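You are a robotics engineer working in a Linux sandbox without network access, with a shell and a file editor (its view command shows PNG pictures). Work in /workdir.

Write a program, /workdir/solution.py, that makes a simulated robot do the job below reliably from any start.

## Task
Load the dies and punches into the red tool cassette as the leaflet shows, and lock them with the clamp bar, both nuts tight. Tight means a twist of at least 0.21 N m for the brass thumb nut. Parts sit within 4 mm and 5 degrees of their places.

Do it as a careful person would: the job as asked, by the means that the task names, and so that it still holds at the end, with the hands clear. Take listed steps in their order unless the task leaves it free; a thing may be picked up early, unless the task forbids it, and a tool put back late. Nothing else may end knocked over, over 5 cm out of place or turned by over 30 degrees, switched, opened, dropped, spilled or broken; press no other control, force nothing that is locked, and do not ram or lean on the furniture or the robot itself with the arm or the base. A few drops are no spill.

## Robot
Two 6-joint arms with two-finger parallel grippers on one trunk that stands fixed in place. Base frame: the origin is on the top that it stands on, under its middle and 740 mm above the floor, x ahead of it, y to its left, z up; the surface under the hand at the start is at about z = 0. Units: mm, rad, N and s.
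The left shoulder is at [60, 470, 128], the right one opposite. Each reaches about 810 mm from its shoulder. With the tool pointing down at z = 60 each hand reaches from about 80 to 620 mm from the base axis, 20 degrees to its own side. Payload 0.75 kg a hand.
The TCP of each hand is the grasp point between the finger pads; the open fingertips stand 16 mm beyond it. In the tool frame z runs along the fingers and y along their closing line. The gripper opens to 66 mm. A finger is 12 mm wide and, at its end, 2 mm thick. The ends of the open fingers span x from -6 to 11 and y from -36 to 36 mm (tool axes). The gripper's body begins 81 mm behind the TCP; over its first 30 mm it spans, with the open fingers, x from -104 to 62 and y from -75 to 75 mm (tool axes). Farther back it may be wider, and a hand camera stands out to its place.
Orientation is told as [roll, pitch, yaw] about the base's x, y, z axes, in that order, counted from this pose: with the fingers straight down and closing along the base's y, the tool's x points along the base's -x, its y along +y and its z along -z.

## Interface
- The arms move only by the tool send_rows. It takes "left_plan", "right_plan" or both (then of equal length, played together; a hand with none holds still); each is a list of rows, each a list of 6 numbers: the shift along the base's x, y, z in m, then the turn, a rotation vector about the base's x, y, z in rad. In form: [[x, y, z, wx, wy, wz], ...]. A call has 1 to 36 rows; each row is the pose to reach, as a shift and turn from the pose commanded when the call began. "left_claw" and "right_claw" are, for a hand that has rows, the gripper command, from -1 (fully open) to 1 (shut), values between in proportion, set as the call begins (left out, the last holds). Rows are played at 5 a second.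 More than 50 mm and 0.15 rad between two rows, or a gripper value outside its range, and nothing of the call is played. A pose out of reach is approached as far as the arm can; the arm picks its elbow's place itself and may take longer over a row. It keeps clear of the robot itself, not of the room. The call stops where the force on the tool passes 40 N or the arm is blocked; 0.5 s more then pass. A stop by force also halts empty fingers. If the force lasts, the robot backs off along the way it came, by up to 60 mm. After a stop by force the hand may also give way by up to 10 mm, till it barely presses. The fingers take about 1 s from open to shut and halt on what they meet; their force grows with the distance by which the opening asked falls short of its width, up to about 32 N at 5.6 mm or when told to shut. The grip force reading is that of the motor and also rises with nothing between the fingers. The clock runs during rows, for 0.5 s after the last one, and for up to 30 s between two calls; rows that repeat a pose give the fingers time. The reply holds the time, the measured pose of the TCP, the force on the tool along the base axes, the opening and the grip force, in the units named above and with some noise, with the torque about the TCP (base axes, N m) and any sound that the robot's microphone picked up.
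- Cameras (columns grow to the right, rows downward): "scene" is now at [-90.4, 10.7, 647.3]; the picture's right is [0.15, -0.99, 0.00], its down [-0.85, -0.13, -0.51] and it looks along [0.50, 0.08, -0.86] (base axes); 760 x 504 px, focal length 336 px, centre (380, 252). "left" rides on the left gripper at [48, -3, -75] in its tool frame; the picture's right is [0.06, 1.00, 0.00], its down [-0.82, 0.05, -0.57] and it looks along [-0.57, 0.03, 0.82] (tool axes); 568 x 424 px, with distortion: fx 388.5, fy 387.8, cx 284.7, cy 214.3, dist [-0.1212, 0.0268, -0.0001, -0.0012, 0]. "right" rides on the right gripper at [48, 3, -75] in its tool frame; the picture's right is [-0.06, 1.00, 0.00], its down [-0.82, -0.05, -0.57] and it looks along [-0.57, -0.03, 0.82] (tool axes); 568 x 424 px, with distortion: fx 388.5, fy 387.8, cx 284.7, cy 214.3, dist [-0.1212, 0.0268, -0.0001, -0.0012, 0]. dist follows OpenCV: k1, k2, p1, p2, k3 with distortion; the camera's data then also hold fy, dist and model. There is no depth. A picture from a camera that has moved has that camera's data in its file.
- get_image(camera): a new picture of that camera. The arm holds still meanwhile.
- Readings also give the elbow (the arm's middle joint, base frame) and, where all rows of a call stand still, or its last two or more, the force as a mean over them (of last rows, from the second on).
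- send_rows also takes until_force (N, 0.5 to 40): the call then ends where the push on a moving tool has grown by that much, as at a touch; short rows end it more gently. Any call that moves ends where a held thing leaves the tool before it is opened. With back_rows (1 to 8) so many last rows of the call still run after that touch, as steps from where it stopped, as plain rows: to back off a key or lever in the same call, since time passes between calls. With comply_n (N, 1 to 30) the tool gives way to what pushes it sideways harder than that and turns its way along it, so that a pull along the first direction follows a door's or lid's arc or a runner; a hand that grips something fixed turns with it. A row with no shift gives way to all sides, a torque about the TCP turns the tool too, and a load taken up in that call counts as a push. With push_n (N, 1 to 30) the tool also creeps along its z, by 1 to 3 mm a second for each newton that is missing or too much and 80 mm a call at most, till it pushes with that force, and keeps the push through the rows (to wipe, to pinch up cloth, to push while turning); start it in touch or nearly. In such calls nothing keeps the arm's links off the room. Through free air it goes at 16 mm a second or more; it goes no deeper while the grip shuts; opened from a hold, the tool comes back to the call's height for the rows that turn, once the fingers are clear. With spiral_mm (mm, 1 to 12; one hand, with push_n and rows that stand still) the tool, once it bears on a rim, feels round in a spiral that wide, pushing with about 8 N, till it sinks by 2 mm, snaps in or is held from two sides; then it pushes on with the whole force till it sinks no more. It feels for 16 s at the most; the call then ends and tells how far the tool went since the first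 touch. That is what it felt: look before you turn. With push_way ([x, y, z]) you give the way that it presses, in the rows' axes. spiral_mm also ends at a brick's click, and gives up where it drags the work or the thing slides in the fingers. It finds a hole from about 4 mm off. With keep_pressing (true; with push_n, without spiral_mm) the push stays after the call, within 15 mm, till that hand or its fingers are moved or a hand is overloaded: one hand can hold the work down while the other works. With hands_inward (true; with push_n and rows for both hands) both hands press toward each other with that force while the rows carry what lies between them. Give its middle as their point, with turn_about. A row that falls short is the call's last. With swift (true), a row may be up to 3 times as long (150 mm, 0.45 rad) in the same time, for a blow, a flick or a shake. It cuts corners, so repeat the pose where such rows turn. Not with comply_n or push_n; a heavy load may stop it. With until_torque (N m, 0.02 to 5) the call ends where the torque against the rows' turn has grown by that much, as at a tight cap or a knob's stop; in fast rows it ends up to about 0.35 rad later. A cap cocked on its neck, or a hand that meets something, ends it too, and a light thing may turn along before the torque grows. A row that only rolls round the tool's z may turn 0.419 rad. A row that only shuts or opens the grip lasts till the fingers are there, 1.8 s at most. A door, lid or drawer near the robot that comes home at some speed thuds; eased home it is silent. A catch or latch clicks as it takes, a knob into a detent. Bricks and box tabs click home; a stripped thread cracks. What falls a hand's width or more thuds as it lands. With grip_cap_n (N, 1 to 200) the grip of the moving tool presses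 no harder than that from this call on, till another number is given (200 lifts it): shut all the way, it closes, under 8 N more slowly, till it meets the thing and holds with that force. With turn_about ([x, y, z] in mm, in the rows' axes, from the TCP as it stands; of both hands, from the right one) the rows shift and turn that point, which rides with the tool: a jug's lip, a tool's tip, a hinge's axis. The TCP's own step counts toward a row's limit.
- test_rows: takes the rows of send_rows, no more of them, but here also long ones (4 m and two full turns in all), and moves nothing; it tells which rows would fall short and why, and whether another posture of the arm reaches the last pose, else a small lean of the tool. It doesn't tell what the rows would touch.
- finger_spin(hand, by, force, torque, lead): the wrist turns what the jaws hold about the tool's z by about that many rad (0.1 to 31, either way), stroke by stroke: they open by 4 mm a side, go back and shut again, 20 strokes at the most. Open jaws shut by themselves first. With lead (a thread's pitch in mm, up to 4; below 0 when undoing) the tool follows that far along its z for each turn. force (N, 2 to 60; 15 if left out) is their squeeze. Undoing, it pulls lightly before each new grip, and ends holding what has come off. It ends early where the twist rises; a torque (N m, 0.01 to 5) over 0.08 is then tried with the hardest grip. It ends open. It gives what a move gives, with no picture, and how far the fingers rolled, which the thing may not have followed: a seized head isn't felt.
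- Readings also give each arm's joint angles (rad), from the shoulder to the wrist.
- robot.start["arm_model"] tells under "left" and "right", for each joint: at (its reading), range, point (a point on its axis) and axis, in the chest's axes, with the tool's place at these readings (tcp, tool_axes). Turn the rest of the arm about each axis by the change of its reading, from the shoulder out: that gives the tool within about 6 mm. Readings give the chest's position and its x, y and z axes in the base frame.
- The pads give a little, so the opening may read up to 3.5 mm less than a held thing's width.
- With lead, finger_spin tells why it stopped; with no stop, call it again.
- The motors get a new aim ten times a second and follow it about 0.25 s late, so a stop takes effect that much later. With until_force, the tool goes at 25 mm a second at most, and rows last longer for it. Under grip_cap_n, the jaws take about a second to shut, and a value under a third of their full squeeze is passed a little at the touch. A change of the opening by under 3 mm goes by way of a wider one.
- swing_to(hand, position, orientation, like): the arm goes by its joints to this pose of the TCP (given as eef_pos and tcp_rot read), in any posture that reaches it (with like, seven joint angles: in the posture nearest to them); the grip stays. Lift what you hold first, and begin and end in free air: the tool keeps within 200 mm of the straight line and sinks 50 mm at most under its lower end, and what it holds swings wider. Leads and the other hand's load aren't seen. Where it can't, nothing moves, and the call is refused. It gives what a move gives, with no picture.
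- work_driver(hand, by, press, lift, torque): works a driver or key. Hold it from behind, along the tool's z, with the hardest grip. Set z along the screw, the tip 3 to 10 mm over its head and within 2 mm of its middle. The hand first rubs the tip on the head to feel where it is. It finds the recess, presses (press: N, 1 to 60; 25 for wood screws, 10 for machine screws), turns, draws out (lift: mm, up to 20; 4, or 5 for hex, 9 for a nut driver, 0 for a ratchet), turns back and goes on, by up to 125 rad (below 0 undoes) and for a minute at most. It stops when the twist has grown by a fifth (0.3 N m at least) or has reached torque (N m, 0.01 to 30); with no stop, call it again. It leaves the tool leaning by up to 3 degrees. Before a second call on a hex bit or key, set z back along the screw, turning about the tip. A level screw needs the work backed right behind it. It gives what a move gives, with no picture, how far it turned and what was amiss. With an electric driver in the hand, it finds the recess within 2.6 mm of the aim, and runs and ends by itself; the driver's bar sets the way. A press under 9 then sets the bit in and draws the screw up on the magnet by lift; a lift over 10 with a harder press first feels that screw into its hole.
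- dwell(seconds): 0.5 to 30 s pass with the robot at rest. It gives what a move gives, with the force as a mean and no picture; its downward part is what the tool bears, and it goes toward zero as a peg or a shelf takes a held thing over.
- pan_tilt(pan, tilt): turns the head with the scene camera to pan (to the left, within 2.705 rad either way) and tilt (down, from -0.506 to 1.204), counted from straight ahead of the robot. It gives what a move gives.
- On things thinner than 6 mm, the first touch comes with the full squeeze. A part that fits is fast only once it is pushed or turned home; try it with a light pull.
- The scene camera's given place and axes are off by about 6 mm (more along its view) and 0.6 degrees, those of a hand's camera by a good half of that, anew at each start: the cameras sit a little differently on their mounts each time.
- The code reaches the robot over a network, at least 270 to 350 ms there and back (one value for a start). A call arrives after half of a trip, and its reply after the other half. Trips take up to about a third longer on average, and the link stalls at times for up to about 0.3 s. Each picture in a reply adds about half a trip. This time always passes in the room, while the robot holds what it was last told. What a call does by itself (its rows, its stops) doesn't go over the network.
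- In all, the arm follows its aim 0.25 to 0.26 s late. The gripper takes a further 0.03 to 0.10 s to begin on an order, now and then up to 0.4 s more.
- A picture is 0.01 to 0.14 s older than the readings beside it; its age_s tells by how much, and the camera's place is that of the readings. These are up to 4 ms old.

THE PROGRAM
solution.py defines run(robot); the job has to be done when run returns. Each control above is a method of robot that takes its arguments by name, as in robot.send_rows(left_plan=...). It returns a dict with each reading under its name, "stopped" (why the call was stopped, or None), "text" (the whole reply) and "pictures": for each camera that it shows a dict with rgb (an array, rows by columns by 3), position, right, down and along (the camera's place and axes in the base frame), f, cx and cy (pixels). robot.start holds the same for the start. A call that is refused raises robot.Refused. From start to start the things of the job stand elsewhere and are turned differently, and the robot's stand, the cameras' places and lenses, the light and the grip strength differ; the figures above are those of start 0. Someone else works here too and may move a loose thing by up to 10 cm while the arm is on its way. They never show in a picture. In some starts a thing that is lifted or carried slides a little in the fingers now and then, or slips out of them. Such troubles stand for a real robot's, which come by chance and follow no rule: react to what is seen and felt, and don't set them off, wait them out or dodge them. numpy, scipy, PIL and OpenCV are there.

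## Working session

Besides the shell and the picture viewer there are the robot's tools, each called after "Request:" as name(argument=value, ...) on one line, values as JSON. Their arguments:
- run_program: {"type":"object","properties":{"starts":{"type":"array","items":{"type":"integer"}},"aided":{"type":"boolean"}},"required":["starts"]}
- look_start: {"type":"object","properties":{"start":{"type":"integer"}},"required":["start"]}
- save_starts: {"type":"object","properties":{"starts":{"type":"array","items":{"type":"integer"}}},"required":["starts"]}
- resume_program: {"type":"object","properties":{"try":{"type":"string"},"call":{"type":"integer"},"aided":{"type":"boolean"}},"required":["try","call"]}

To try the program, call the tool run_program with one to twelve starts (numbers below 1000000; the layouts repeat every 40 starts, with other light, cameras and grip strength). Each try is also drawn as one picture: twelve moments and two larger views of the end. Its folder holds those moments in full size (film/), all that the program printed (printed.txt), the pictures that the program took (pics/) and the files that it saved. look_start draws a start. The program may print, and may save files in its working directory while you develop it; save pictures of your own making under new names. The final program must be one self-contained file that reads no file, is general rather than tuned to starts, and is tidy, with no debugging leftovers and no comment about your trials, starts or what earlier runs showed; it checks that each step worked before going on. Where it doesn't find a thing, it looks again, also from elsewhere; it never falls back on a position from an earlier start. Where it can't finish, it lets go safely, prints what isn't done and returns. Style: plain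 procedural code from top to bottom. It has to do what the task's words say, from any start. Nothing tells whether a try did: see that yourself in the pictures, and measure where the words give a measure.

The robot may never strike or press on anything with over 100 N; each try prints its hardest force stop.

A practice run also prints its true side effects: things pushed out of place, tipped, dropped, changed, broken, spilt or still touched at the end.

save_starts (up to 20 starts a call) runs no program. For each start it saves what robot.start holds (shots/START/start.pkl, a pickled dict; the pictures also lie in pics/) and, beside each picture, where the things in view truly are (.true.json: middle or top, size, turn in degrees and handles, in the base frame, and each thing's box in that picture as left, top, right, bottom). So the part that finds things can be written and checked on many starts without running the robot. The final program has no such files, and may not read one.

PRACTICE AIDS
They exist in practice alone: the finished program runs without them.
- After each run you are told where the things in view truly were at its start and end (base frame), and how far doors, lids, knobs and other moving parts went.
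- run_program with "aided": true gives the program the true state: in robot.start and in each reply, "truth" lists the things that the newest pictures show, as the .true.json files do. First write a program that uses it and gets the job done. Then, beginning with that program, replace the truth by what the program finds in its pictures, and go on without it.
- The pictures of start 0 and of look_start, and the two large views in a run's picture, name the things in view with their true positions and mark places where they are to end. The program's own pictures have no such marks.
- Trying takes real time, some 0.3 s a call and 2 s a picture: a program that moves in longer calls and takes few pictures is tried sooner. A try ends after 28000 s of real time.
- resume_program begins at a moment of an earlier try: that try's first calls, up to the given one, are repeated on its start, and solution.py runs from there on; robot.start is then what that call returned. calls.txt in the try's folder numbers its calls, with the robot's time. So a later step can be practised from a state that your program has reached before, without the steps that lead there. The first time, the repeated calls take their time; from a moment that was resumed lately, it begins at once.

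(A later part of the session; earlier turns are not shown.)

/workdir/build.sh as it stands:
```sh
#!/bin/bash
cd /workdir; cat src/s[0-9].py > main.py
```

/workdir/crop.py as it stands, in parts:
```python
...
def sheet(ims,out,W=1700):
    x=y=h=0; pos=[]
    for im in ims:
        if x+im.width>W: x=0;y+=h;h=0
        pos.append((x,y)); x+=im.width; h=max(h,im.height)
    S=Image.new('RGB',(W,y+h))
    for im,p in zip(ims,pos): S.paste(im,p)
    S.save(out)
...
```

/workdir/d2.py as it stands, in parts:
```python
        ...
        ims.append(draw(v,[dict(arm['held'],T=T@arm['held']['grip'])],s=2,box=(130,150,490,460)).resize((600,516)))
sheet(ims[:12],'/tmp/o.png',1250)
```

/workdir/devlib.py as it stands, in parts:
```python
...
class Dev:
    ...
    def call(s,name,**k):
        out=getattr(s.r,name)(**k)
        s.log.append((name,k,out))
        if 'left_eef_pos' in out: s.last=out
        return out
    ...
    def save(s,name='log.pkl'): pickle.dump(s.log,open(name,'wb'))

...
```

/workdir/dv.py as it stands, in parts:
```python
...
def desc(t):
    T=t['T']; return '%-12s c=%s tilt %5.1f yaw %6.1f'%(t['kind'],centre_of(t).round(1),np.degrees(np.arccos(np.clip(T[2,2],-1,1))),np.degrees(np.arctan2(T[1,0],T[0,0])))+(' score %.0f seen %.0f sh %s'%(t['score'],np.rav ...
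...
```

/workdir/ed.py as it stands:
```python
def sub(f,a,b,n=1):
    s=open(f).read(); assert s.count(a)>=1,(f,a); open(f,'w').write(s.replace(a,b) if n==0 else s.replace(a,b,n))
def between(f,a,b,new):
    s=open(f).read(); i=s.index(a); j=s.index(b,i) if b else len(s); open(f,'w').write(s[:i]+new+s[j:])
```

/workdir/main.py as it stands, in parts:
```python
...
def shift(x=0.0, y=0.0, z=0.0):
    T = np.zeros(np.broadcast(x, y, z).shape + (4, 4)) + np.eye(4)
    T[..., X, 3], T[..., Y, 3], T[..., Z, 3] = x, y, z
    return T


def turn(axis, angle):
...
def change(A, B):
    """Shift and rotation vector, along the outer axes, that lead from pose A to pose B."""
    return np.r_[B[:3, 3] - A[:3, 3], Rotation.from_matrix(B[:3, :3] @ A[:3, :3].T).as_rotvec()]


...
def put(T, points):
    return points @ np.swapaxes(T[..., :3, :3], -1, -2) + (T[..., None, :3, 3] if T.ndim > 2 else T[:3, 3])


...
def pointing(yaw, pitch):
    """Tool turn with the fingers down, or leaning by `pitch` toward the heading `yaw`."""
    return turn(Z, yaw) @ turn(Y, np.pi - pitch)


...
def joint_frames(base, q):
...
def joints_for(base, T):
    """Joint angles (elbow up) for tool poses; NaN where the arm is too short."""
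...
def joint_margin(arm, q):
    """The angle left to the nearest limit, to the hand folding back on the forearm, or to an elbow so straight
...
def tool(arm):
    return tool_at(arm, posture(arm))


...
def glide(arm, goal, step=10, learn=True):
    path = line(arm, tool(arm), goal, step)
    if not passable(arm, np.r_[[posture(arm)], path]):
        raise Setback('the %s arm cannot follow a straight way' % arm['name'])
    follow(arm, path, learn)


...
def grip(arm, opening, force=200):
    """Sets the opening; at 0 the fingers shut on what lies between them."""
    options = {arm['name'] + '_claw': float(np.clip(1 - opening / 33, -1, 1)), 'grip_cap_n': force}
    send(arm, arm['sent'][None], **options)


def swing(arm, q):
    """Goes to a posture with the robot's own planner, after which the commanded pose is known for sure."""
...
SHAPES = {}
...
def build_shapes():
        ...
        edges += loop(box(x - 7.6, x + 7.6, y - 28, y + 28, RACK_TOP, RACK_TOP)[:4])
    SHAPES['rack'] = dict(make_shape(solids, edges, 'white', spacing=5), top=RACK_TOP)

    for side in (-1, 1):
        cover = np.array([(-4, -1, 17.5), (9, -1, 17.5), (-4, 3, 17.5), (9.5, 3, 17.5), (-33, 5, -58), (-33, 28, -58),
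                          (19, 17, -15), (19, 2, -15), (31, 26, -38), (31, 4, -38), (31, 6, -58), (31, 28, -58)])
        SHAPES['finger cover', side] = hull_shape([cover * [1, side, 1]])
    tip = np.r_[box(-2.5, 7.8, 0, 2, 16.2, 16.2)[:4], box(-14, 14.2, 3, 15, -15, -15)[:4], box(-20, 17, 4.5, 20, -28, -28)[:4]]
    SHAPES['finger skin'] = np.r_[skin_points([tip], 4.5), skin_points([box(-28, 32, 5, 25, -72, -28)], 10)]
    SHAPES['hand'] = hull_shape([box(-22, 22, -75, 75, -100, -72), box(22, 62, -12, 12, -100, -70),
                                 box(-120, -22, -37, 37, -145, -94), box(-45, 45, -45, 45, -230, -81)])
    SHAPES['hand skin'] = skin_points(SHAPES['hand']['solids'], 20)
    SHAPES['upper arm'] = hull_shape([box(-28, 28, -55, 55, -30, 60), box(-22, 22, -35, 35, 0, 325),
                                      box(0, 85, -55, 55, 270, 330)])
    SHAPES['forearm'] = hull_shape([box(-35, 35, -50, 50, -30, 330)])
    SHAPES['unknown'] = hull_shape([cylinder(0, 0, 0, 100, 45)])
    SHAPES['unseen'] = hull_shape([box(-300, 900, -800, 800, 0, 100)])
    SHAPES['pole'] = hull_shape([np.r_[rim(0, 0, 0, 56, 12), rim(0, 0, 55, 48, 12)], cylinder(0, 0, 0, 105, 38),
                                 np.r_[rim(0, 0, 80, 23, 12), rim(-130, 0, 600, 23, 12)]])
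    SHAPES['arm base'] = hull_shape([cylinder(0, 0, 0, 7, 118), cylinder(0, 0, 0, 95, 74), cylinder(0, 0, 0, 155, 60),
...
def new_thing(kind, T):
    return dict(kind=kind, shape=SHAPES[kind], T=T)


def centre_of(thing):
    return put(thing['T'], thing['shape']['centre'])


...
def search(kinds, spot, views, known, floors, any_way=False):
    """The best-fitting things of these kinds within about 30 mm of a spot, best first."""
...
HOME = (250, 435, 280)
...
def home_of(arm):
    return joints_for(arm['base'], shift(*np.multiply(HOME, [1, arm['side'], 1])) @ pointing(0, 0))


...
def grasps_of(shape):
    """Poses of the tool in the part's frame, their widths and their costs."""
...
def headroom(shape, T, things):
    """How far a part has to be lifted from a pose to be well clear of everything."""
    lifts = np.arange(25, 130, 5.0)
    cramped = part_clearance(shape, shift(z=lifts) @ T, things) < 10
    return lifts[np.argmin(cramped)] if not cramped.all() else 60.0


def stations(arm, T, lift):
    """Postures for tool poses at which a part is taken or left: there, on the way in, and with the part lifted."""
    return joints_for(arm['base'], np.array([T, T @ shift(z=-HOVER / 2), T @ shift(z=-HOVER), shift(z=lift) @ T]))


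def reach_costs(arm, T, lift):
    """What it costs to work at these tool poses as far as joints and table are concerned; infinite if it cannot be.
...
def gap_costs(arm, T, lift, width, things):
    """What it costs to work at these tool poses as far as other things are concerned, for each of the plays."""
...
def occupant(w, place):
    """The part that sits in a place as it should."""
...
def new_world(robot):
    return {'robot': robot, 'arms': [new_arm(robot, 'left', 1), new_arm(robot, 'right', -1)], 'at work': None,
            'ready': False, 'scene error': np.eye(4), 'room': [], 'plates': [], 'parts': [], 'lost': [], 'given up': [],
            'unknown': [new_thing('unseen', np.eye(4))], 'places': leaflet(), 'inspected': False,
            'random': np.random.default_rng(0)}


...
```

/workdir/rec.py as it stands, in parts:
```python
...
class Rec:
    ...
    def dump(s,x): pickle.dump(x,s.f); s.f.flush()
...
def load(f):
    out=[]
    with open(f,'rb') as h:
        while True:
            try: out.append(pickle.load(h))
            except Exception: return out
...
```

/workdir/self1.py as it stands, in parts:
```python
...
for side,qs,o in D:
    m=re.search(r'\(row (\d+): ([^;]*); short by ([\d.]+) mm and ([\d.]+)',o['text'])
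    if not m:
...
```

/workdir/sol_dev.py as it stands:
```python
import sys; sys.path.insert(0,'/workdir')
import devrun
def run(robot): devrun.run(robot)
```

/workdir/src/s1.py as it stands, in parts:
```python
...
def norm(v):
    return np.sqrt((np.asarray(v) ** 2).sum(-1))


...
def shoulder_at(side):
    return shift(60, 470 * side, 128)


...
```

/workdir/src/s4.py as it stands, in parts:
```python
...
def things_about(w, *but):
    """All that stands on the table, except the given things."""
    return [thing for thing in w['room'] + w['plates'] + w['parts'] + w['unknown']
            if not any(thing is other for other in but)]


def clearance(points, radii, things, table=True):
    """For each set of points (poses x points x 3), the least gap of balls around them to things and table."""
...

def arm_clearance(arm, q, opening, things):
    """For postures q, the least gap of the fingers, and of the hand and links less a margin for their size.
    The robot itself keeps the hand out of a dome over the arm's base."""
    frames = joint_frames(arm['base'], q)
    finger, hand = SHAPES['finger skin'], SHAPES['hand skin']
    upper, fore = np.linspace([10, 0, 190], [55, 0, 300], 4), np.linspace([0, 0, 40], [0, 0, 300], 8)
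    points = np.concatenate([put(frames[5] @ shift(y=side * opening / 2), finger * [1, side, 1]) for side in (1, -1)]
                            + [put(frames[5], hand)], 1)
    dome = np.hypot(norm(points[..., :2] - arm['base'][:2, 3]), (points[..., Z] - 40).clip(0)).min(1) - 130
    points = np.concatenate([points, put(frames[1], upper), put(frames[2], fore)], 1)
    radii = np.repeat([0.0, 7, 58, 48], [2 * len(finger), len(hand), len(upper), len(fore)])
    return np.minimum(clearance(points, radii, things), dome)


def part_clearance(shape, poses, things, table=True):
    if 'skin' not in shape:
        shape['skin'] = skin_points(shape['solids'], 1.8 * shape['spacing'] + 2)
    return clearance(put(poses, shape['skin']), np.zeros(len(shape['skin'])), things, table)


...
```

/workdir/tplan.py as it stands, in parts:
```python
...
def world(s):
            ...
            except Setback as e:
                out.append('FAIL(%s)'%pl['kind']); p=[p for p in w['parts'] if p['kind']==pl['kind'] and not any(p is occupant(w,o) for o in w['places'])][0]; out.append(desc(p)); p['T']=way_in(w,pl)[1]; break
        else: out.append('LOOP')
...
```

```bash
cd /workdir; cat > d3.py <<'E'
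from tplan import *
for s in range(40):
    w=world(s)
    for p in w['parts']:
        c=centre_of(p); r=norm([c[0]-60,abs(c[1])-470])
        if r<185: print(s,'%.0f'%r,desc(p)[:62])
E
python d3.py
```

```text
0 151 green die    c=[211.  476.   16.7] tilt  98.0 yaw   12.0
1 177 blue die     c=[194.  354.   29.4] tilt   0.0 yaw   65.0
1 177 ear punch    c=[  94.  -296.    40.2] tilt   0.0 yaw    4.0
1 171 ear punch    c=[ 165.  -335.    40.2] tilt   0.0 yaw  -76.0
2 166 red die      c=[ 76.  305.   29.4] tilt   0.0 yaw   10.0
3 172 blue die     c=[ 97.  302.   29.4] tilt   0.0 yaw  -55.0
3 179 ear punch    c=[ 239.  -480.    40.2] tilt   0.0 yaw  -82.0
4 157 yellow die   c=[212.  430.   14.8] tilt  90.0 yaw  -75.0
5 175 nut          c=[ 222.  -536.     8.4] tilt   0.0 yaw   50.0
6 182 green die    c=[ 37.  289.   29.4] tilt   0.0 yaw  -60.0
6 177 ear punch    c=[ 237.  -469.    40.2] tilt   0.0 yaw -124.0
7 164 red die      c=[223.  487.   29.4] tilt   0.0 yaw -134.0
7 167 orange punch c=[ 221.  -427.    13.7] tilt 102.0 yaw  143.0
8 157 green die    c=[ 46.  314.   29.4] tilt   0.0 yaw   78.0
8 146 blue die     c=[203.  501.   16.7] tilt  98.0 yaw  -85.0
9 147 ear punch    c=[ 193.  -407.    40.2] tilt   0.0 yaw -138.0
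10 133 red die      c=[ 95.  342.   29.4] tilt   0.0 yaw  104.0
12 177 red die      c=[212.  560.   29.4] tilt   0.0 yaw   77.0
14 185 ear punch    c=[ 178.  -328.    40.2] tilt   0.0 yaw  -64.0
14 161 blue punch   c=[ 219.  -446.    40.2] tilt   0.0 yaw   10.0
16 162 nut          c=[ 131.  -324.     8.4] tilt   0.0 yaw  -63.0
17 164 green die    c=[136.  325.   29.4] tilt   0.0 yaw -173.0
17 143 red die      c=[ 45.  328.   29.4] tilt   0.0 yaw  178.0
18 142 blue die     c=[164.  374.   29.4] tilt   0.0 yaw   19.0
22 172 blue punch   c=[ 167.  -335.    40.2] tilt   0.0 yaw  -26.0
22 151 ear punch    c=[  68.  -319.    40.2] tilt   0.0 yaw  -44.0
23 171 yellow die   c=[ 93.  302.   29.4] tilt   0.0 yaw   78.0
23 148 nut          c=[194.  406.    8.4] tilt   0.0 yaw  -93.0
24 146 green die    c=[203.  440.   16.7] tilt  98.0 yaw   17.0
24 173 ear punch    c=[ 174.  -340.    40.2] tilt   0.0 yaw -174.0
25 156 ear punch    c=[ 100.  -319.    40.2] tilt   0.0 yaw -106.0
27 182 red die      c=[188.  341.   29.4] tilt   0.0 yaw   24.0
28 175 yellow die   c=[ 37.  297.   29.4] tilt   0.0 yaw   10.0
29 156 green die    c=[181.  371.   29.4] tilt   0.0 yaw   14.0
30 178 yellow die   c=[110.  299.   29.4] tilt   0.0 yaw   81.0
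30 160 blue punch   c=[ 107.  -317.    40.2] tilt   0.0 yaw  153.0
31 158 ear punch    c=[  92.  -315.    40.2] tilt   0.0 yaw -168.0
33 171 ear punch    c=[ 196.  -367.    40.2] tilt   0.0 yaw  -88.0
33 150 nut          c=[208.  492.    8.4] tilt   0.0 yaw  113.0
34 132 yellow die   c=[192.  476.   16.7] tilt  98.0 yaw   13.0
36 156 blue die     c=[132.  332.   29.4] tilt   0.0 yaw -109.0
37 183 green die    c=[204.  357.   29.4] tilt   0.0 yaw -173.0
```

```bash
cd /workdir; cat > self0.py <<'E'
import pickle,numpy as np
from main import *
def run(robot):
    build_shapes(); w=new_world(robot); out=[]
    for arm in w['arms']:
        glide(arm, shift(HOME[X], tool(arm)[Y, 3], HOME[Z]) @ pointing(0, 0), 40, learn=False); swing(arm, home_of(arm))
    r=np.random.default_rng(1)
    for it in range(900):
        arm=w['arms'][0]
        if it%450==0: grip(arm,66 if it==0 else 30); r=np.random.default_rng(int(robot.start['left_eef_pos'][0]*100))
        while True:
            a=r.uniform(-1.7,.5); z=r.uniform(8,70); R=pointing(r.uniform(-np.pi,np.pi),r.uniform(0,1.)**1.5)@turn(Z,r.uniform(-np.pi,np.pi))
            d=np.arange(250,80,-10.); T=shift(60+d*np.cos(a),470+d*np.sin(a),z)@R
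            q=joints_for(arm['base'],T); ok=joint_margin(arm,q)>-.05
            if ok[:13].all() and np.abs(q[:,5]).max()<2.6 and np.abs(np.diff(q,axis=0)).max()<.3: break
        qs=np.r_[np.linspace(arm['sent'],q[0],20)[1:-1],q]
        start=joint_frames(np.eye(4),arm['sent'])[-1]
        rows=[(change(start,T)/[1000,1000,1000,1,1,1]).tolist() for T in joint_frames(np.eye(4),qs)[-1]]
        try: o=robot.test_rows(**{arm['name']+'_plan':rows}); out.append((arm['opening'],qs,o['text']))
        except robot.Refused as e: out.append((arm['opening'],qs,'REFUSED '+str(e)))
    pickle.dump(out,open('self.pk','wb'))
E
cat > solution.py <<'E'
import sys; sys.path.insert(0,'/workdir')
import self0
def run(robot): self0.run(robot)
E
```

```text
(no output)
```

Request:
run_program(starts=[80], aided=true)

```text
start 80: the program ran to its end; ended at 304 s after 906 calls; force stops 0; side effects: none; picture: runs/030_start80/film.png
truly, at the start (base frame, mm): green-banded die middle [211.0, 476.0, 17.0], turned 12.0 degrees; red-banded die middle [323.0, 212.0, 10.0], turned -63.0 degrees; blue-banded die middle [345.0, 485.0, 17.0], turned -14.0 degrees; yellow-banded die middle [145.0, 205.0, 30.0], turned 171.0 degrees; ear punch middle [469.0, -227.0, 40.0], turned -63.0 degrees; orange-banded punch middle [452.0, -343.0, 40.0], turned -121.0 degrees; blue-banded punch middle [127.0, -145.0, 40.0], turned 12.0 degrees; ear punch middle [423.0, -149.0, 40.0], turned -160.0 degrees; clamp bar middle [409.0, 67.0, 47.0], turned -80.0 degrees; brass thumb nut middle [452.0, 264.0, 9.0], turned 44.0 degrees; brass thumb nut middle [333.0, -139.0, 9.0], turned -40.0 degrees; leaflet middle [598.0, 96.0, 133.0], turned -93.0 degrees; ring binder middle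 [620.0, 560.0, 159.0], turned -88.0 degrees
truly, at the end (base frame, mm): green-banded die middle [211.0, 476.0, 17.0], turned 12.0 degrees; red-banded die middle [323.0, 212.0, 10.0], turned -63.0 degrees; blue-banded die middle [345.0, 485.0, 17.0], turned -14.0 degrees; yellow-banded die middle [145.0, 205.0, 30.0], turned 171.0 degrees; ear punch middle [469.0, -227.0, 40.0], turned -63.0 degrees; orange-banded punch middle [452.0, -343.0, 40.0], turned -121.0 degrees; blue-banded punch middle [127.0, -145.0, 40.0], turned 12.0 degrees; ear punch middle [423.0, -149.0, 40.0], turned -160.0 degrees; clamp bar middle [409.0, 67.0, 47.0], turned -80.0 degrees; brass thumb nut middle [452.0, 264.0, 9.0], turned 44.0 degrees; brass thumb nut middle [333.0, -139.0, 9.0], turned -40.0 degrees; ring binder middle [620.0, 560.0, 159.0], turned -88.0 degrees
```

```bash
cd /workdir; cp sol_dev.py solution.py; cat > self3.py <<'E'
import re,collections
from dv import *
build_shapes()
D=pickle.load(open('runs/030_start80/self.pk','rb')); out=[]; c=collections.Counter()
for op,qs,t in D:
    m=re.search(r'\(row (\d+): ([^;]*); short by ([\d.]+) mm and ([\d.]+)',t)
    c[m[2] if m else t[:30]]+=1
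    if m and 'body' in m[2] and int(m[1])>19:
        k=int(m[1])-1; s=float(m[3]); T=joint_frames(shift(z=128),qs[k-1:k+1])[5]; f=np.clip(s/10,0,1.3)
        out.append((op,qs[k]+(qs[k-1]-qs[k])*f,s))
print(c,len(out),np.percentile([o[2] for o in out],[0,10,50,90,100]))
pickle.dump(out,open('/tmp/self3.pk','wb'))
for op in (66,30):
    Q=np.array([o[1] for o in out if abs(o[0]-op)<5]); F=joint_frames(shift(z=128),Q)[5]
    S=np.r_[SHAPES['hand skin'],np.concatenate([(SHAPES['finger skin'][::3]+[0,op/2,0])*[1,s,1] for s in(1,-1)])]; P=put(F,S)
    print(op,len(Q),'r tcp',np.percentile(norm(F[:,:2,3]),[0,10,50,90,100]),'dome',np.percentile(np.hypot(norm(P[...,:2]),(P[...,2]-40).clip(0)).min(1),[0,10,50,90,100]))
E
python self3.py
```

```text
Counter({"the arm would meet the robot's body": 826, 'joint 6 at its end (1 is at the shoulder)': 74}) 826 [ 4.  4.  8. 12. 13.]
66 413 r tcp [115.01 131.21 161.   180.   220.  ] dome [ 75.07 105.51 115.94 124.53 131.08]
30 413 r tcp [115.01 133.   149.   169.   220.  ] dome [ 75.07  99.68 112.98 121.1  129.42]
```

```bash
cd /workdir; cat > self4.py <<'E'
from dv import *
from scipy.optimize import least_squares
build_shapes()
out=pickle.load(open('/tmp/self3.pk','rb')); Q=np.array([o[1] for o in out]); OP=np.array([o[0] for o in out]); FR=joint_frames(shift(z=128),Q); F=FR[5]
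# where is the base axis, seen from the tool?  nearest point of the dome centre line
def f(p,detail=False):
    H=p[0]; fs=p[1:13].reshape(3,4); hs=p[13:].reshape(-1,4); ds=[]
    for x,y,z,r in fs:
        P=[put(F@shift(y=s*OP/2),np.array([[x,s*y,z]]))[:,0] for s in(1,-1)]
        ds.append(np.min([np.hypot(norm(A[:,:2]),(A[:,2]-H).clip(0)) for A in P],0)-r)
    for x,y,z,r in hs:
        P=[put(F,np.array([[x,s*y,z]]))[:,0] for s in(1,-1)]
        ds.append(np.min([np.hypot(norm(A[:,:2]),(A[:,2]-H).clip(0)) for A in P],0)-r)
    return np.array(ds) if detail else np.min(ds,0)
r=np.random.default_rng(0); res=[]
for k in range(14):
    p0=np.r_[r.uniform(0,60),0,0,10,120,0,10,-15,130,0,15,-50,135,0,50,-85,140,-80,10,-115,140,50,0,-85,135,0,0,-150,150]+r.normal(0,6,29)
    s=least_squares(lambda p:np.r_[f(p),(p-p0)*.01],p0,loss='soft_l1',f_scale=1.5); res.append((s.cost,s.x))
res.sort(key=lambda x:x[0]); np.set_printoptions(precision=0)
for c,p in res[:3]:
    d=f(p,True); print('%.0f'%c,p[0].round(),'res',np.percentile(d.min(0),[0,2,10,50,90,98,100])); 
    print([ (tuple(int(v) for v in row),int(n)) for row,n in zip(p[1:].reshape(-1,4),np.bincount(d.argmin(0),minlength=7))])
E
python self4.py
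```

```text
3714 48.0 res [-18. -12.  -7.   0.   5.  10.  16.]
[((1, -1, 4, 125), 200), ((15, 16, -45, 129), 344), ((-14, 17, -42, 129), 203), ((-4, 51, -166, 177), 33), ((-175, 78, -151, 119), 12), ((108, 0, -125, 106), 34), ((0, -7, -152, 158), 0)]
3714 48.0 res [-18. -12.  -7.   0.   5.  10.  16.]
[((1, -1, 4, 125), 201), ((16, 16, -44, 128), 341), ((-14, 18, -40, 127), 193), ((-11, 33, -174, 195), 47), ((-170, 80, -164, 132), 11), ((108, 0, -109, 94), 33), ((2, 4, -157, 146), 0)]
3774 48.0 res [-18. -13.  -7.   0.   5.  10.  15.]
[((2, 0, 5, 124), 179), ((-3, 4, -39, 142), 337), ((21, 19, -54, 126), 226), ((-15, 77, -210, 201), 35), ((-175, 75, -140, 109), 12), ((60, 0, -119, 129), 37), ((-1, 1, -157, 154), 0)]
```

```bash
cd /workdir; cat > self5.py <<'E'
from dv import *
from PIL import ImageDraw
build_shapes()
out=pickle.load(open('/tmp/self3.pk','rb')); Q=np.array([o[1] for o in out]); OP=np.array([o[0] for o in out]); F=joint_frames(shift(z=128),Q)[5]
P=np.concatenate([put(F@shift(y=s*OP/2),SHAPES['finger skin']*[1,s,1]) for s in(1,-1)]+[put(F,SHAPES['hand skin'])],1)
d=np.hypot(norm(P[...,:2]),(P[...,2]-40).clip(0)); k=d.argmin(1); N=P[np.arange(len(P)),k]
im=Image.new('RGB',(1200,620),'white'); D=ImageDraw.Draw(im)
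for n,kk in zip(N,k):
    c=tuple(int(v) for v in (255*np.clip(n[2]/130,0,1),0,255*(1-np.clip(n[2]/130,0,1))))
    x,y=200+n[0]*2.5,250-n[1]*2.5; D.ellipse((x-2,y-2,x+2,y+2),fill=c)
    x,y=700+norm(n[:2])*3,600-n[2]*3; D.ellipse((x-2,y-2,x+2,y+2),fill='black' if kk<2*len(SHAPES['finger skin']) else 'green')
for v in range(0,200,20): D.text((700+3*v,605),str(v),fill='black'); D.text((675,600-3*v),str(v),fill='black')
D.ellipse((197,247,203,253),fill='green'); im.save('/tmp/o.png')
E
python self5.py
```

```text
(no output)
```

View /tmp/o.png

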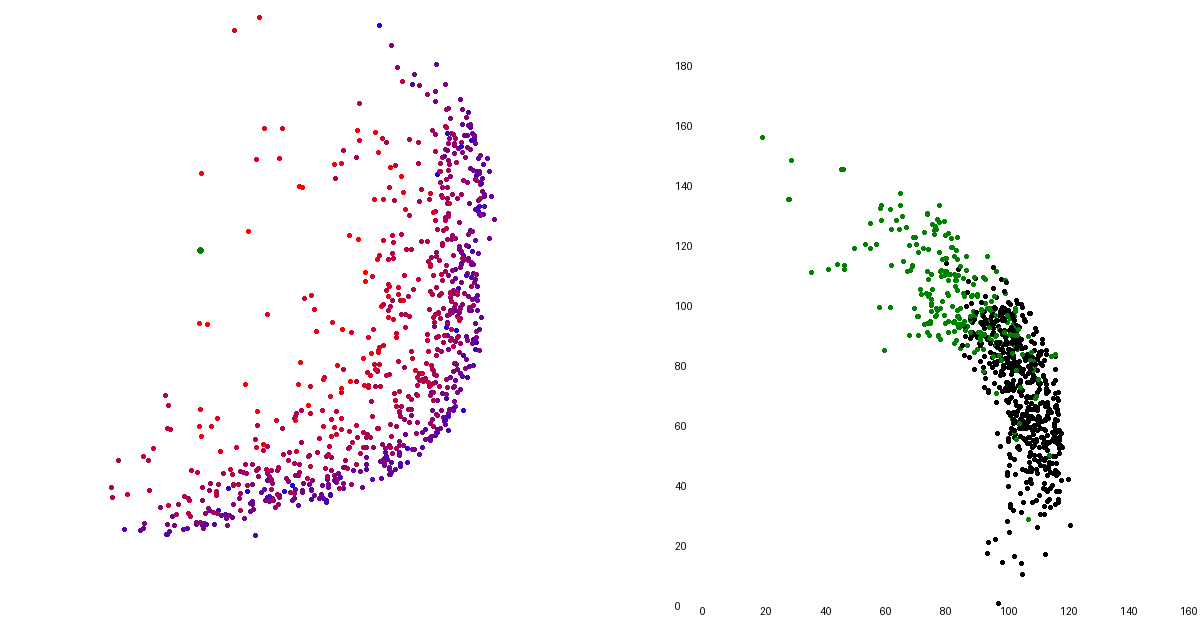

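```bash
cd /workdir; cat > self4.py <<'E'
from dv import *
from scipy.optimize import least_squares
build_shapes()
out=pickle.load(open('/tmp/self3.pk','rb')); Q=np.array([o[1] for o in out]); OP=np.array([o[0] for o in out]); F=joint_frames(shift(z=128),Q)[5]
np.set_printoptions(precision=0)
def sd(P,b):  # rounded box: x max, |y| max, z range, yaw
    return np.sqrt((P[...,0]-b[0]).clip(0)**2+(np.abs(P[...,1])-b[1]+b[4]*P[...,0]/100).clip(0)**2+np.maximum(P[...,2]-b[2],b[3]-P[...,2]).clip(0)**2)
PF=np.concatenate([put(F@shift(y=s*OP/2),SHAPES['finger skin']*[1,s,1]) for s in(1,-1)],1); PH=put(F,SHAPES['hand skin'])
g=lambda p:np.minimum(sd(PF,p[:5]).min(1)-p[5],sd(PH,p[:5]).min(1)-p[6])
s=least_squares(g,[40,30,50,30,10,70,70],loss='soft_l1',f_scale=1.5); print('skin',s.x,s.cost,np.percentile(g(s.x),[0,2,10,50,90,98,100]))
def f(p,detail=False):
    b=p[:5]; ds=[]
    for i,(x,y,z,r) in enumerate(p[5:].reshape(-1,4)):
        ds.append(np.min([sd(put(F@shift(y=s*OP/2*(i<3)),np.array([[x,s*y,z]]))[:,0],b) for s in(1,-1)],0)-r)
    return np.array(ds) if detail else np.min(ds,0)
r=np.random.default_rng(0); res=[]
for k in range(8):
    p0=np.r_[s.x[:5],np.array([0,0,10,0,0,10,-15,10,0,15,-50,15,0,50,-85,20,-80,10,-115,20,50,0,-85,15])+np.tile([0,0,0,s.x[5]],6)]+r.normal(0,5,29)
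    t=least_squares(lambda p:np.r_[f(p),(p-p0)*.01],p0,loss='soft_l1',f_scale=1.5,max_nfev=60); res.append((t.cost,t.x))
res.sort(key=lambda x:x[0])
for c,p in res[:2]:
    d=f(p,True); print('%.0f'%c,p[:5],'res',np.percentile(d.min(0),[0,2,10,50,90,98,100])); 
    print([ (tuple(int(v) for v in row),int(n)) for row,n in zip(p[5:].reshape(-1,4),np.bincount(d.argmin(0),minlength=6))])
E
python self4.py
```

```text
skin [70. 69. 59. 41. 27. 39. 35.] 3219.8666133639736 [-21. -11.  -7.   0.   5.   8.  13.]
1492 [61. 60. 67. 48. 23.] res [-15.  -7.  -3.  -0.   3.   6.  10.]
[((3, 0, 7, 58), 189), ((-16, 17, -38, 59), 210), ((19, 19, -42, 57), 322), ((5, 85, -109, 63), 52), ((-124, 20, -100, 32), 12), ((84, 13, -72, 22), 41)]
1492 [61. 60. 67. 48. 23.] res [-15.  -7.  -3.  -0.   3.   6.  10.]
[((3, 0, 7, 58), 189), ((19, 19, -42, 57), 322), ((-16, 17, -38, 59), 210), ((5, 85, -109, 63), 52), ((-124, 20, -100, 32), 12), ((84, -13, -72, 22), 41)]
```

```bash
cd /workdir; python - <<'E'
from ed import *
between('src/s4.py',"def arm_clearance(arm, q, opening, things):","def part_clearance(",'''def base_clearance(arm, q, opening):
    """For postures q, the hand's gap to the zone round the arm's base which the robot does not let it enter."""
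    T = joint_frames(shift(z=70), q - arm['offsets'])[-1]
    finger, rail = np.array([(3, 0, 7), (-16, 17, -38), (19, 19, -42)]), np.array([(5, 88, -105), (-95, 15, -115)])
    x, y, z = np.concatenate([put(T @ shift(y=side * opening / 2), finger * [1, side, 1]) for side in (1, -1)]
                             + [put(T, rail * [1, side, 1]) for side in (1, -1)], 1).T
    return norm(np.dstack([x - 61, np.abs(y) - 60 + 0.23 * x.clip(0), np.abs(z) - 10]).clip(0)).min(0) - 62


def arm_clearance(arm, q, opening, things):
    """For postures q, the least gap of the fingers, and of the hand and links less a margin for their size."""
    frames = joint_frames(arm['base'], q)
    finger, hand = SHAPES['finger skin'], SHAPES['hand skin']
    upper, fore = np.linspace([10, 0, 190], [55, 0, 300], 4), np.linspace([0, 0, 40], [0, 0, 300], 8)
    points = np.concatenate([put(frames[5] @ shift(y=side * opening / 2), finger * [1, side, 1]) for side in (1, -1)]
                            + [put(frames[5], hand), put(frames[1], upper), put(frames[2], fore)], 1)
    radii = np.repeat([0.0, 7, 58, 48], [2 * len(finger), len(hand), len(upper), len(fore)])
    return np.minimum(clearance(points, radii, things), base_clearance(arm, q, opening))


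''')
sub('tplan.py',"p=[p for p in w['parts'] if p['kind']==pl['kind'] and not any(p is occupant(w,o) for o in w['places'])][0]; out.append(desc(p));","p=w['lost'].pop(0); w['parts'].append(p); out.append(desc(p));")
E
./build.sh; cat > self6.py <<'E'
from dv import *
build_shapes(); good,bad=pickle.load(open('/tmp/self.pk','rb'))
own=lambda side,q: norm(joint_frames(shoulder_at(side),q)[5][:2,3])>230
arm=dict(offsets=np.zeros(6),base=shoulder_at(1))
B=[b for b in bad if own(*b[:2]) and b[1][2]>1.9]; Q=np.array([b[1] for b in B]); sh=np.array([b[2] for b in B])
g=base_clearance(arm,Q,66); r=arm_clearance(arm,Q,66,[new_thing('arm base',shift(60,470))]); print(np.sort(r+sh*.5)[::-1][:14].round())
for i in np.argsort(-r-sh*.5)[:4]: print(Q[i],g[i].round(),r[i].round(),sh[i])
G=np.array([q for s,q in good]); print(np.sort(base_clearance(arm,G,66))[:40:2].round())
print(base_clearance(arm,np.array([[-.421,-.283,2.601,.351,1.119,.674]]),49.5))
E
python self6.py; python tplan.py 0 4 8 9 10 17 > /tmp/tp0.txt 2>&1 & python tplan.py 18 22 23 24 33 34 > /tmp/tp1.txt 2>&1; wait; cat /tmp/tp0.txt /tmp/tp1.txt | cut -c1-250
```

```text
[12. -0. -1. -1. -2. -2. -3. -3. -4. -5. -5. -5. -5. -6.]
[ 0.06 -0.24  2.79  0.99  0.99 -1.12] 29.0 5.0 13.0
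[-2.81 -1.22  2.71 -0.59  1.88 -1.98] 11.0 -3.0 6.0
[ 0.21  0.15  2.58 -0.64  1.36 -1.54] -15.0 -15.0 27.0
[-0.16 -0.    2.36  0.31  1.7  -0.58] -3.0 -3.0 4.0
[-33. -20. -20. -16. -13. -12. -11. -10.  -8.  -7.  -6.  -4.  -3.  -3.  -2.  -2.  -1.  -0.  -0.   0.]
[-4.84]
0 36s *epR0/26:5.0 epL0/26:2.5 epR7/26:2.6 opR22/26:3.2 bpR22/26:2.8 *gdL150/40:20.4! gdL59/40:6.6 *rdL89/26:8.1 rdL52/26:4.3 *bdL97/50:9.7 *bdL45/50:6.2 bdL7/26:2.6 ydL14/26:2.7 cbL15/15:2.7 nL0/30:2.8 nR0/30:2.8
4 48s epR22/26:2.8 epR0/26:2.5 opR22/26:2.8 bpR7/26:2.6 *gdL90/40:9.7 *gdL45/40:6.1 gdL0/26:2.5 rdL7/26:2.6 *bdL82/50:10.2 *bdL45/50:6.3 bdL14/26:2.7 FAIL(yellow die) yellow die   c=[212.  430.   14.8] tilt  90.0 yaw  -75.0 cbL29/15:3.0 nL0/30:2.8 nR
8 20s epL44/26:3.7 epR37/26:3.3 opL0/26:2.5 bpR45/26:4.3 gdL15/26:2.7 rdL0/26:2.5 *bdL119/50:9.7 *bdL44/50:6.2 bdL0/26:2.5 ydL7/26:2.6 cbL7/15:2.6 nL0/30:2.8 nL0/30:2.8
9 20s epL0/26:2.5 epR7/14:4.2 opR22/26:3.7 *bpR67/24:8.3 bpL14/26:2.7 gdL0/26:2.5 rdL0/26:2.5 bdL7/26:2.6 ydL14/26:2.7 cbL7/15:2.6 nL0/30:4.5 nR0/30:2.8
10 19s epR29/26:3.1 epR7/26:2.6 opL7/26:2.6 bpR22/26:2.8 gdL0/26:2.5 rdL22/26:2.8 bdL0/26:2.5 *ydL112/30:9.8 *ydL44/30:6.3 ydL7/26:2.6 cbL15/15:2.7 nL22/30:3.3 nR0/30:2.8
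17 12s epL7/26:3.3 epR7/26:2.6 opR15/26:3.3 bpR14/26:2.7 gdL22/26:2.9 *rdL14/20:5.6 rdL0/26:2.5 bdL0/26:2.5 ydL7/26:2.6 cbL7/15:2.6 nL0/30:2.8 nR0/30:2.8
18 20s epR29/26:3.5 epR7/26:2.6 *opR67/34:7.3 opL15/26:2.7 bpR22/26:2.8 gdL0/26:2.5 rdL0/26:2.5 *bdL22/50:6.3 bdL7/26:2.6 ydL14/26:2.7 cbL15/15:2.7 nL0/30:2.8 nR7/30:3.0
22 13s epR22/26:2.8 epR59/40:5.4 opR14/26:2.7 bpR7/26:2.9 gdL0/40:2.8 rdL37/26:5.0 bdL14/26:2.8 ydR0/26:2.5 cbL22/15:2.8 nL0/30:2.8 nR0/30:2.8
23 12s epR7/26:2.6 epR0/26:2.5 opR7/26:2.6 bpR0/26:2.5 gdL22/26:2.8 rdL14/26:2.7 bdL22/26:3.0 ydL29/26:3.1 cbL29/15:3.0 nL22/30:3.3 nR0/30:2.8
24 23s epL29/26:3.4 *epR7/26:5.7 epR37/26:3.1 *opR7/26:5.8 opL0/26:2.5 bpR59/14:5.2 *gdL135/40:11.7! gdL45/40:3.6 rdL15/26:2.7 bdL7/26:2.6 ydL0/26:2.5 cbL0/15:2.5 nL0/30:2.8 nL0/30:2.8
33 33s *epR14/26:5.2 epL0/26:2.5 epR22/14:4.2 opL22/26:3.0 bpR29/26:3.0 gdL0/26:2.5 *rdL67/26:7.5 rdL0/26:2.5 *bdL97/50:10.4 *bdL44/50:6.1 bdL0/26:2.5 ydL0/26:2.5 cbR37/15:3.1 nL22/30:3.3 nL14/30:3.2
34 44s epR29/26:3.4 epR7/26:2.6 opL22/26:2.8 bpR22/26:2.9 gdL0/26:2.5 rdL0/26:2.5 bdL7/26:2.6 FAIL(yellow die) yellow die   c=[192.  476.   16.7] tilt  98.0 yaw   13.0 cbR29/15:3.1 nL0/30:2.8 nR0/30:2.8
```

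```bash
cd /workdir; sed -i "s/.clip(0)).min(0) - 62/.clip(0)).min(0) - 57/" src/s4.py; ./build.sh; cat > d4.py <<'E'
from tplan import *
from PIL import ImageDraw
ims=[]
for s,kind in ((0,'green die'),(4,'yellow die'),(34,'yellow die'),(24,'green die')):
    w=world(s); p=[p for p in w['parts'] if p['kind']==kind][0]; c=centre_of(p); arm=w['arms'][0]
    im=Image.new('RGB',(300,300),'white'); D=ImageDraw.Draw(im)
    for t in things_about(w):
        for so in t['shape']['solids']:
            P=put(t['T'],so)[:,:2]; h=cv2.convexHull(P.astype(np.float32))[:,0]; D.polygon([(150-(y-c[1]),150-(x-c[0])) for x,y in h],outline='red' if t is p else 'black')
    ims.append(im)
    G,Wd,C=grasps_of(p['shape']); T=p['T']@G; lift=np.full(len(G),headroom(p['shape'],p['T'],things_about(w,p)))
    rc=reach_costs(dict(arm,held=p),T,lift); k=np.flatnonzero(np.isfinite(rc)); gc=gap_costs(arm,T[k],lift[k],Wd[k],things_about(w,p)).min(0)
    print(s,len(k),np.isfinite(gc).sum())
    for i in np.argsort(gc+rc[k])[:5]:
        j=k[i]; q=stations(arm,T[[j]],lift[[j]])[:,0]; op=Wd[j]+4.8
        print('  w %.0f theta %.0f cost %.1f %.1f'%(Wd[j],np.degrees(np.arccos(-G[j,2,2])),rc[j],gc[i]),q[0],'base',base_clearance(arm,q,op).min().round(1),'all',arm_clearance(arm,q,op,things_about(w,p)).round(1))
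sheet(ims,'/tmp/o.png',1250)
E
python d4.py; python tplan.py 0 4 > /tmp/tp0.txt 2>&1 & python tplan.py 24 34 > /tmp/tp1.txt 2>&1; wait; cat /tmp/tp0.txt /tmp/tp1.txt | cut -c1-250; python -c "
import pickle; s=pickle.load(open('shots/0/start.pkl','rb')); print([j['range'] for j in s['arm_model']['left']['joints']] if 'joints' in s['arm_model']['left'] else s['arm_model']['left'])" | cut -c1-400
```

```text
0 246 15
  w 40 theta 142 cost 0.3 1.7 [-0.69  0.04  2.51  0.47  1.28 -2.77] base 2.5 all [ 2.5 14.8 27.4  9. ]
  w 40 theta 135 cost 0.1 2.2 [-0.63 -0.07  2.55  0.45  1.21 -2.69] base 1.1 all [ 1.1 12.1 24.2  8.8]
  w 40 theta 142 cost 0.3 2.1 [-0.68  0.05  2.52  0.48  1.26 -2.78] base 1.5 all [ 1.5 11.9 25.6  6.6]
  w 40 theta 142 cost 0.3 3.0 [-0.67  0.05  2.53  0.49  1.24 -2.78] base 0.7 all [ 0.7  9.2 24.   4.6]
  w 40 theta 135 cost 0.1 4.6 [-0.64 -0.05  2.55  0.44  1.2   0.44] base 0.3 all [ 0.3 12.9 23.9  8.9]
4 36 7
  w 26 theta 128 cost 0.2 1.6 [-0.68 -0.    2.54  0.4   1.19 -2.77] base 3.0 all [ 3.  14.7 30.3  6.4]
  w 26 theta 113 cost 0.2 1.7 [-0.57 -0.19  2.59  0.3   1.06 -2.59] base 2.8 all [ 2.8 13.5 30.2  8.2]
  w 26 theta 120 cost 0.1 2.2 [-0.62 -0.12  2.57  0.36  1.13 -2.68] base 1.1 all [ 1.1 12.3 27.8  6.3]
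  w 26 theta 120 cost 0.1 2.5 [-0.63 -0.1   2.57  0.36  1.12  0.45] base 0.9 all [ 0.9 13.6 27.2  7.1]
  w 26 theta 120 cost 0.2 4.3 [-0.61 -0.11  2.58  0.37  1.11 -2.68] base 0.4 all [ 0.4 10.  26.6  4.3]
34 173 0
  w 30 theta 38 cost 1.0 inf [ 1.1   0.17  2.65 -0.61  1.31  2.93] base -31.6 all [-47.4 -70.7 -94.1 -47.4]
  w 30 theta 45 cost 0.8 inf [ 1.02  0.05  2.71 -0.64  1.21  2.86] base -35.5 all [-35.5 -48.1 -69.6 -30.5]
  w 30 theta 45 cost 0.8 inf [ 1.04  0.04  2.7  -0.62  1.23  2.85] base -31.3 all [-30.8 -52.  -73.5 -31.3]
  w 30 theta 45 cost 0.7 inf [ 1.05  0.03  2.69 -0.61  1.25  2.85] base -31.7 all [-34.5 -55.9 -77.4 -34.5]
  w 30 theta 52 cost 0.8 inf [ 0.99 -0.08  2.72 -0.59  1.19 -0.39] base -29.1 all [-29.  -40.4 -59.6 -29.1]
24 141 12
  w 40 theta 128 cost 0.1 1.9 [-0.68 -0.1   2.51  0.3   1.18  0.41] base 3.1 all [ 1.9 19.8 30.5 11. ]
  w 40 theta 128 cost 0.1 2.1 [-0.67 -0.12  2.52  0.31  1.19 -2.72] base 1.4 all [ 1.4 19.  31.1 11.5]
  w 40 theta 135 cost 0.3 2.0 [-0.73 -0.01  2.47  0.34  1.26 -2.79] base 7.0 all [ 1.8 17.7 22.9 12.3]
  w 40 theta 128 cost 0.1 3.8 [-0.67 -0.09  2.53  0.31  1.16  0.41] base 0.5 all [ 0.5 17.2 28.2  9.7]
  w 40 theta 142 cost 0.6 4.0 [-0.75  0.09  2.45  0.37  1.32 -2.84] base 3.8 all [ 0.5 11.8 10.3  7. ]
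0 37s *epR0/26:5.0 epL0/26:2.5 epR7/26:2.6 opR22/26:3.2 bpR22/26:2.8 *gdL142/40:13.2! gdL59/40:5.6 *rdL89/26:8.1 rdL52/26:4.3 *bdL97/50:9.7 *bdL45/50:6.2 bdL7/26:2.6 ydL14/26:2.7 cbL15/15:2.7 nL0/30:2.8 nR0/30:2.8
4 32s epR22/26:2.8 epR0/26:2.5 opR22/26:2.8 bpR7/26:2.6 *gdL90/40:9.7 *gdL45/40:6.1 gdL0/26:2.5 rdL7/26:2.6 *bdL82/50:10.2 *bdL45/50:6.3 bdL14/26:2.7 *ydL127/26:9.2! ydL37/26:3.7 cbL29/15:3.0 nL0/30:2.8 nR22/30:3.3
24 24s epL29/26:3.4 *epR7/26:5.7 epR37/26:3.1 *opR7/26:5.8 opL0/26:2.5 bpR59/14:5.2 *gdL127/40:11.5! gdL45/40:3.6 rdL15/26:2.7 bdL7/26:2.6 ydL0/26:2.5 cbL0/15:2.5 nL0/30:2.8 nL0/30:2.8
34 38s epR29/26:3.4 epR7/26:2.6 opL22/26:2.8 bpR22/26:2.9 gdL0/26:2.5 rdL0/26:2.5 bdL7/26:2.6 FAIL(yellow die) yellow die   c=[192.  476.   16.7] tilt  98.0 yaw   13.0 cbR29/15:3.1 nL0/30:2.8 nR0/30:2.8
{'at': [0.67544, -0.00454, 0.0, 1.5605, -0.0007, 1.59698, 0.67405], 'range': [[-3.05433, 3.05433], [-1.81514, 1.22173], [0.0, 0.0], [0.03491, 3.10669], [-3.05433, 3.05433], [-1.8326, 2.19911], [-3.05433, 3.05433]], 'point': [[60.0, 470.0, -48.0], [60.0, 470.0, 0.0], [60.0, 470.0, 0.0], [105.4, 433.6, 300.3], [261.5, 308.6, 303.2], [339.5, 246.0, 304.7], [338.6, 246.9, 200.0]], 'axis': [[0.0, 0.0, 
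```

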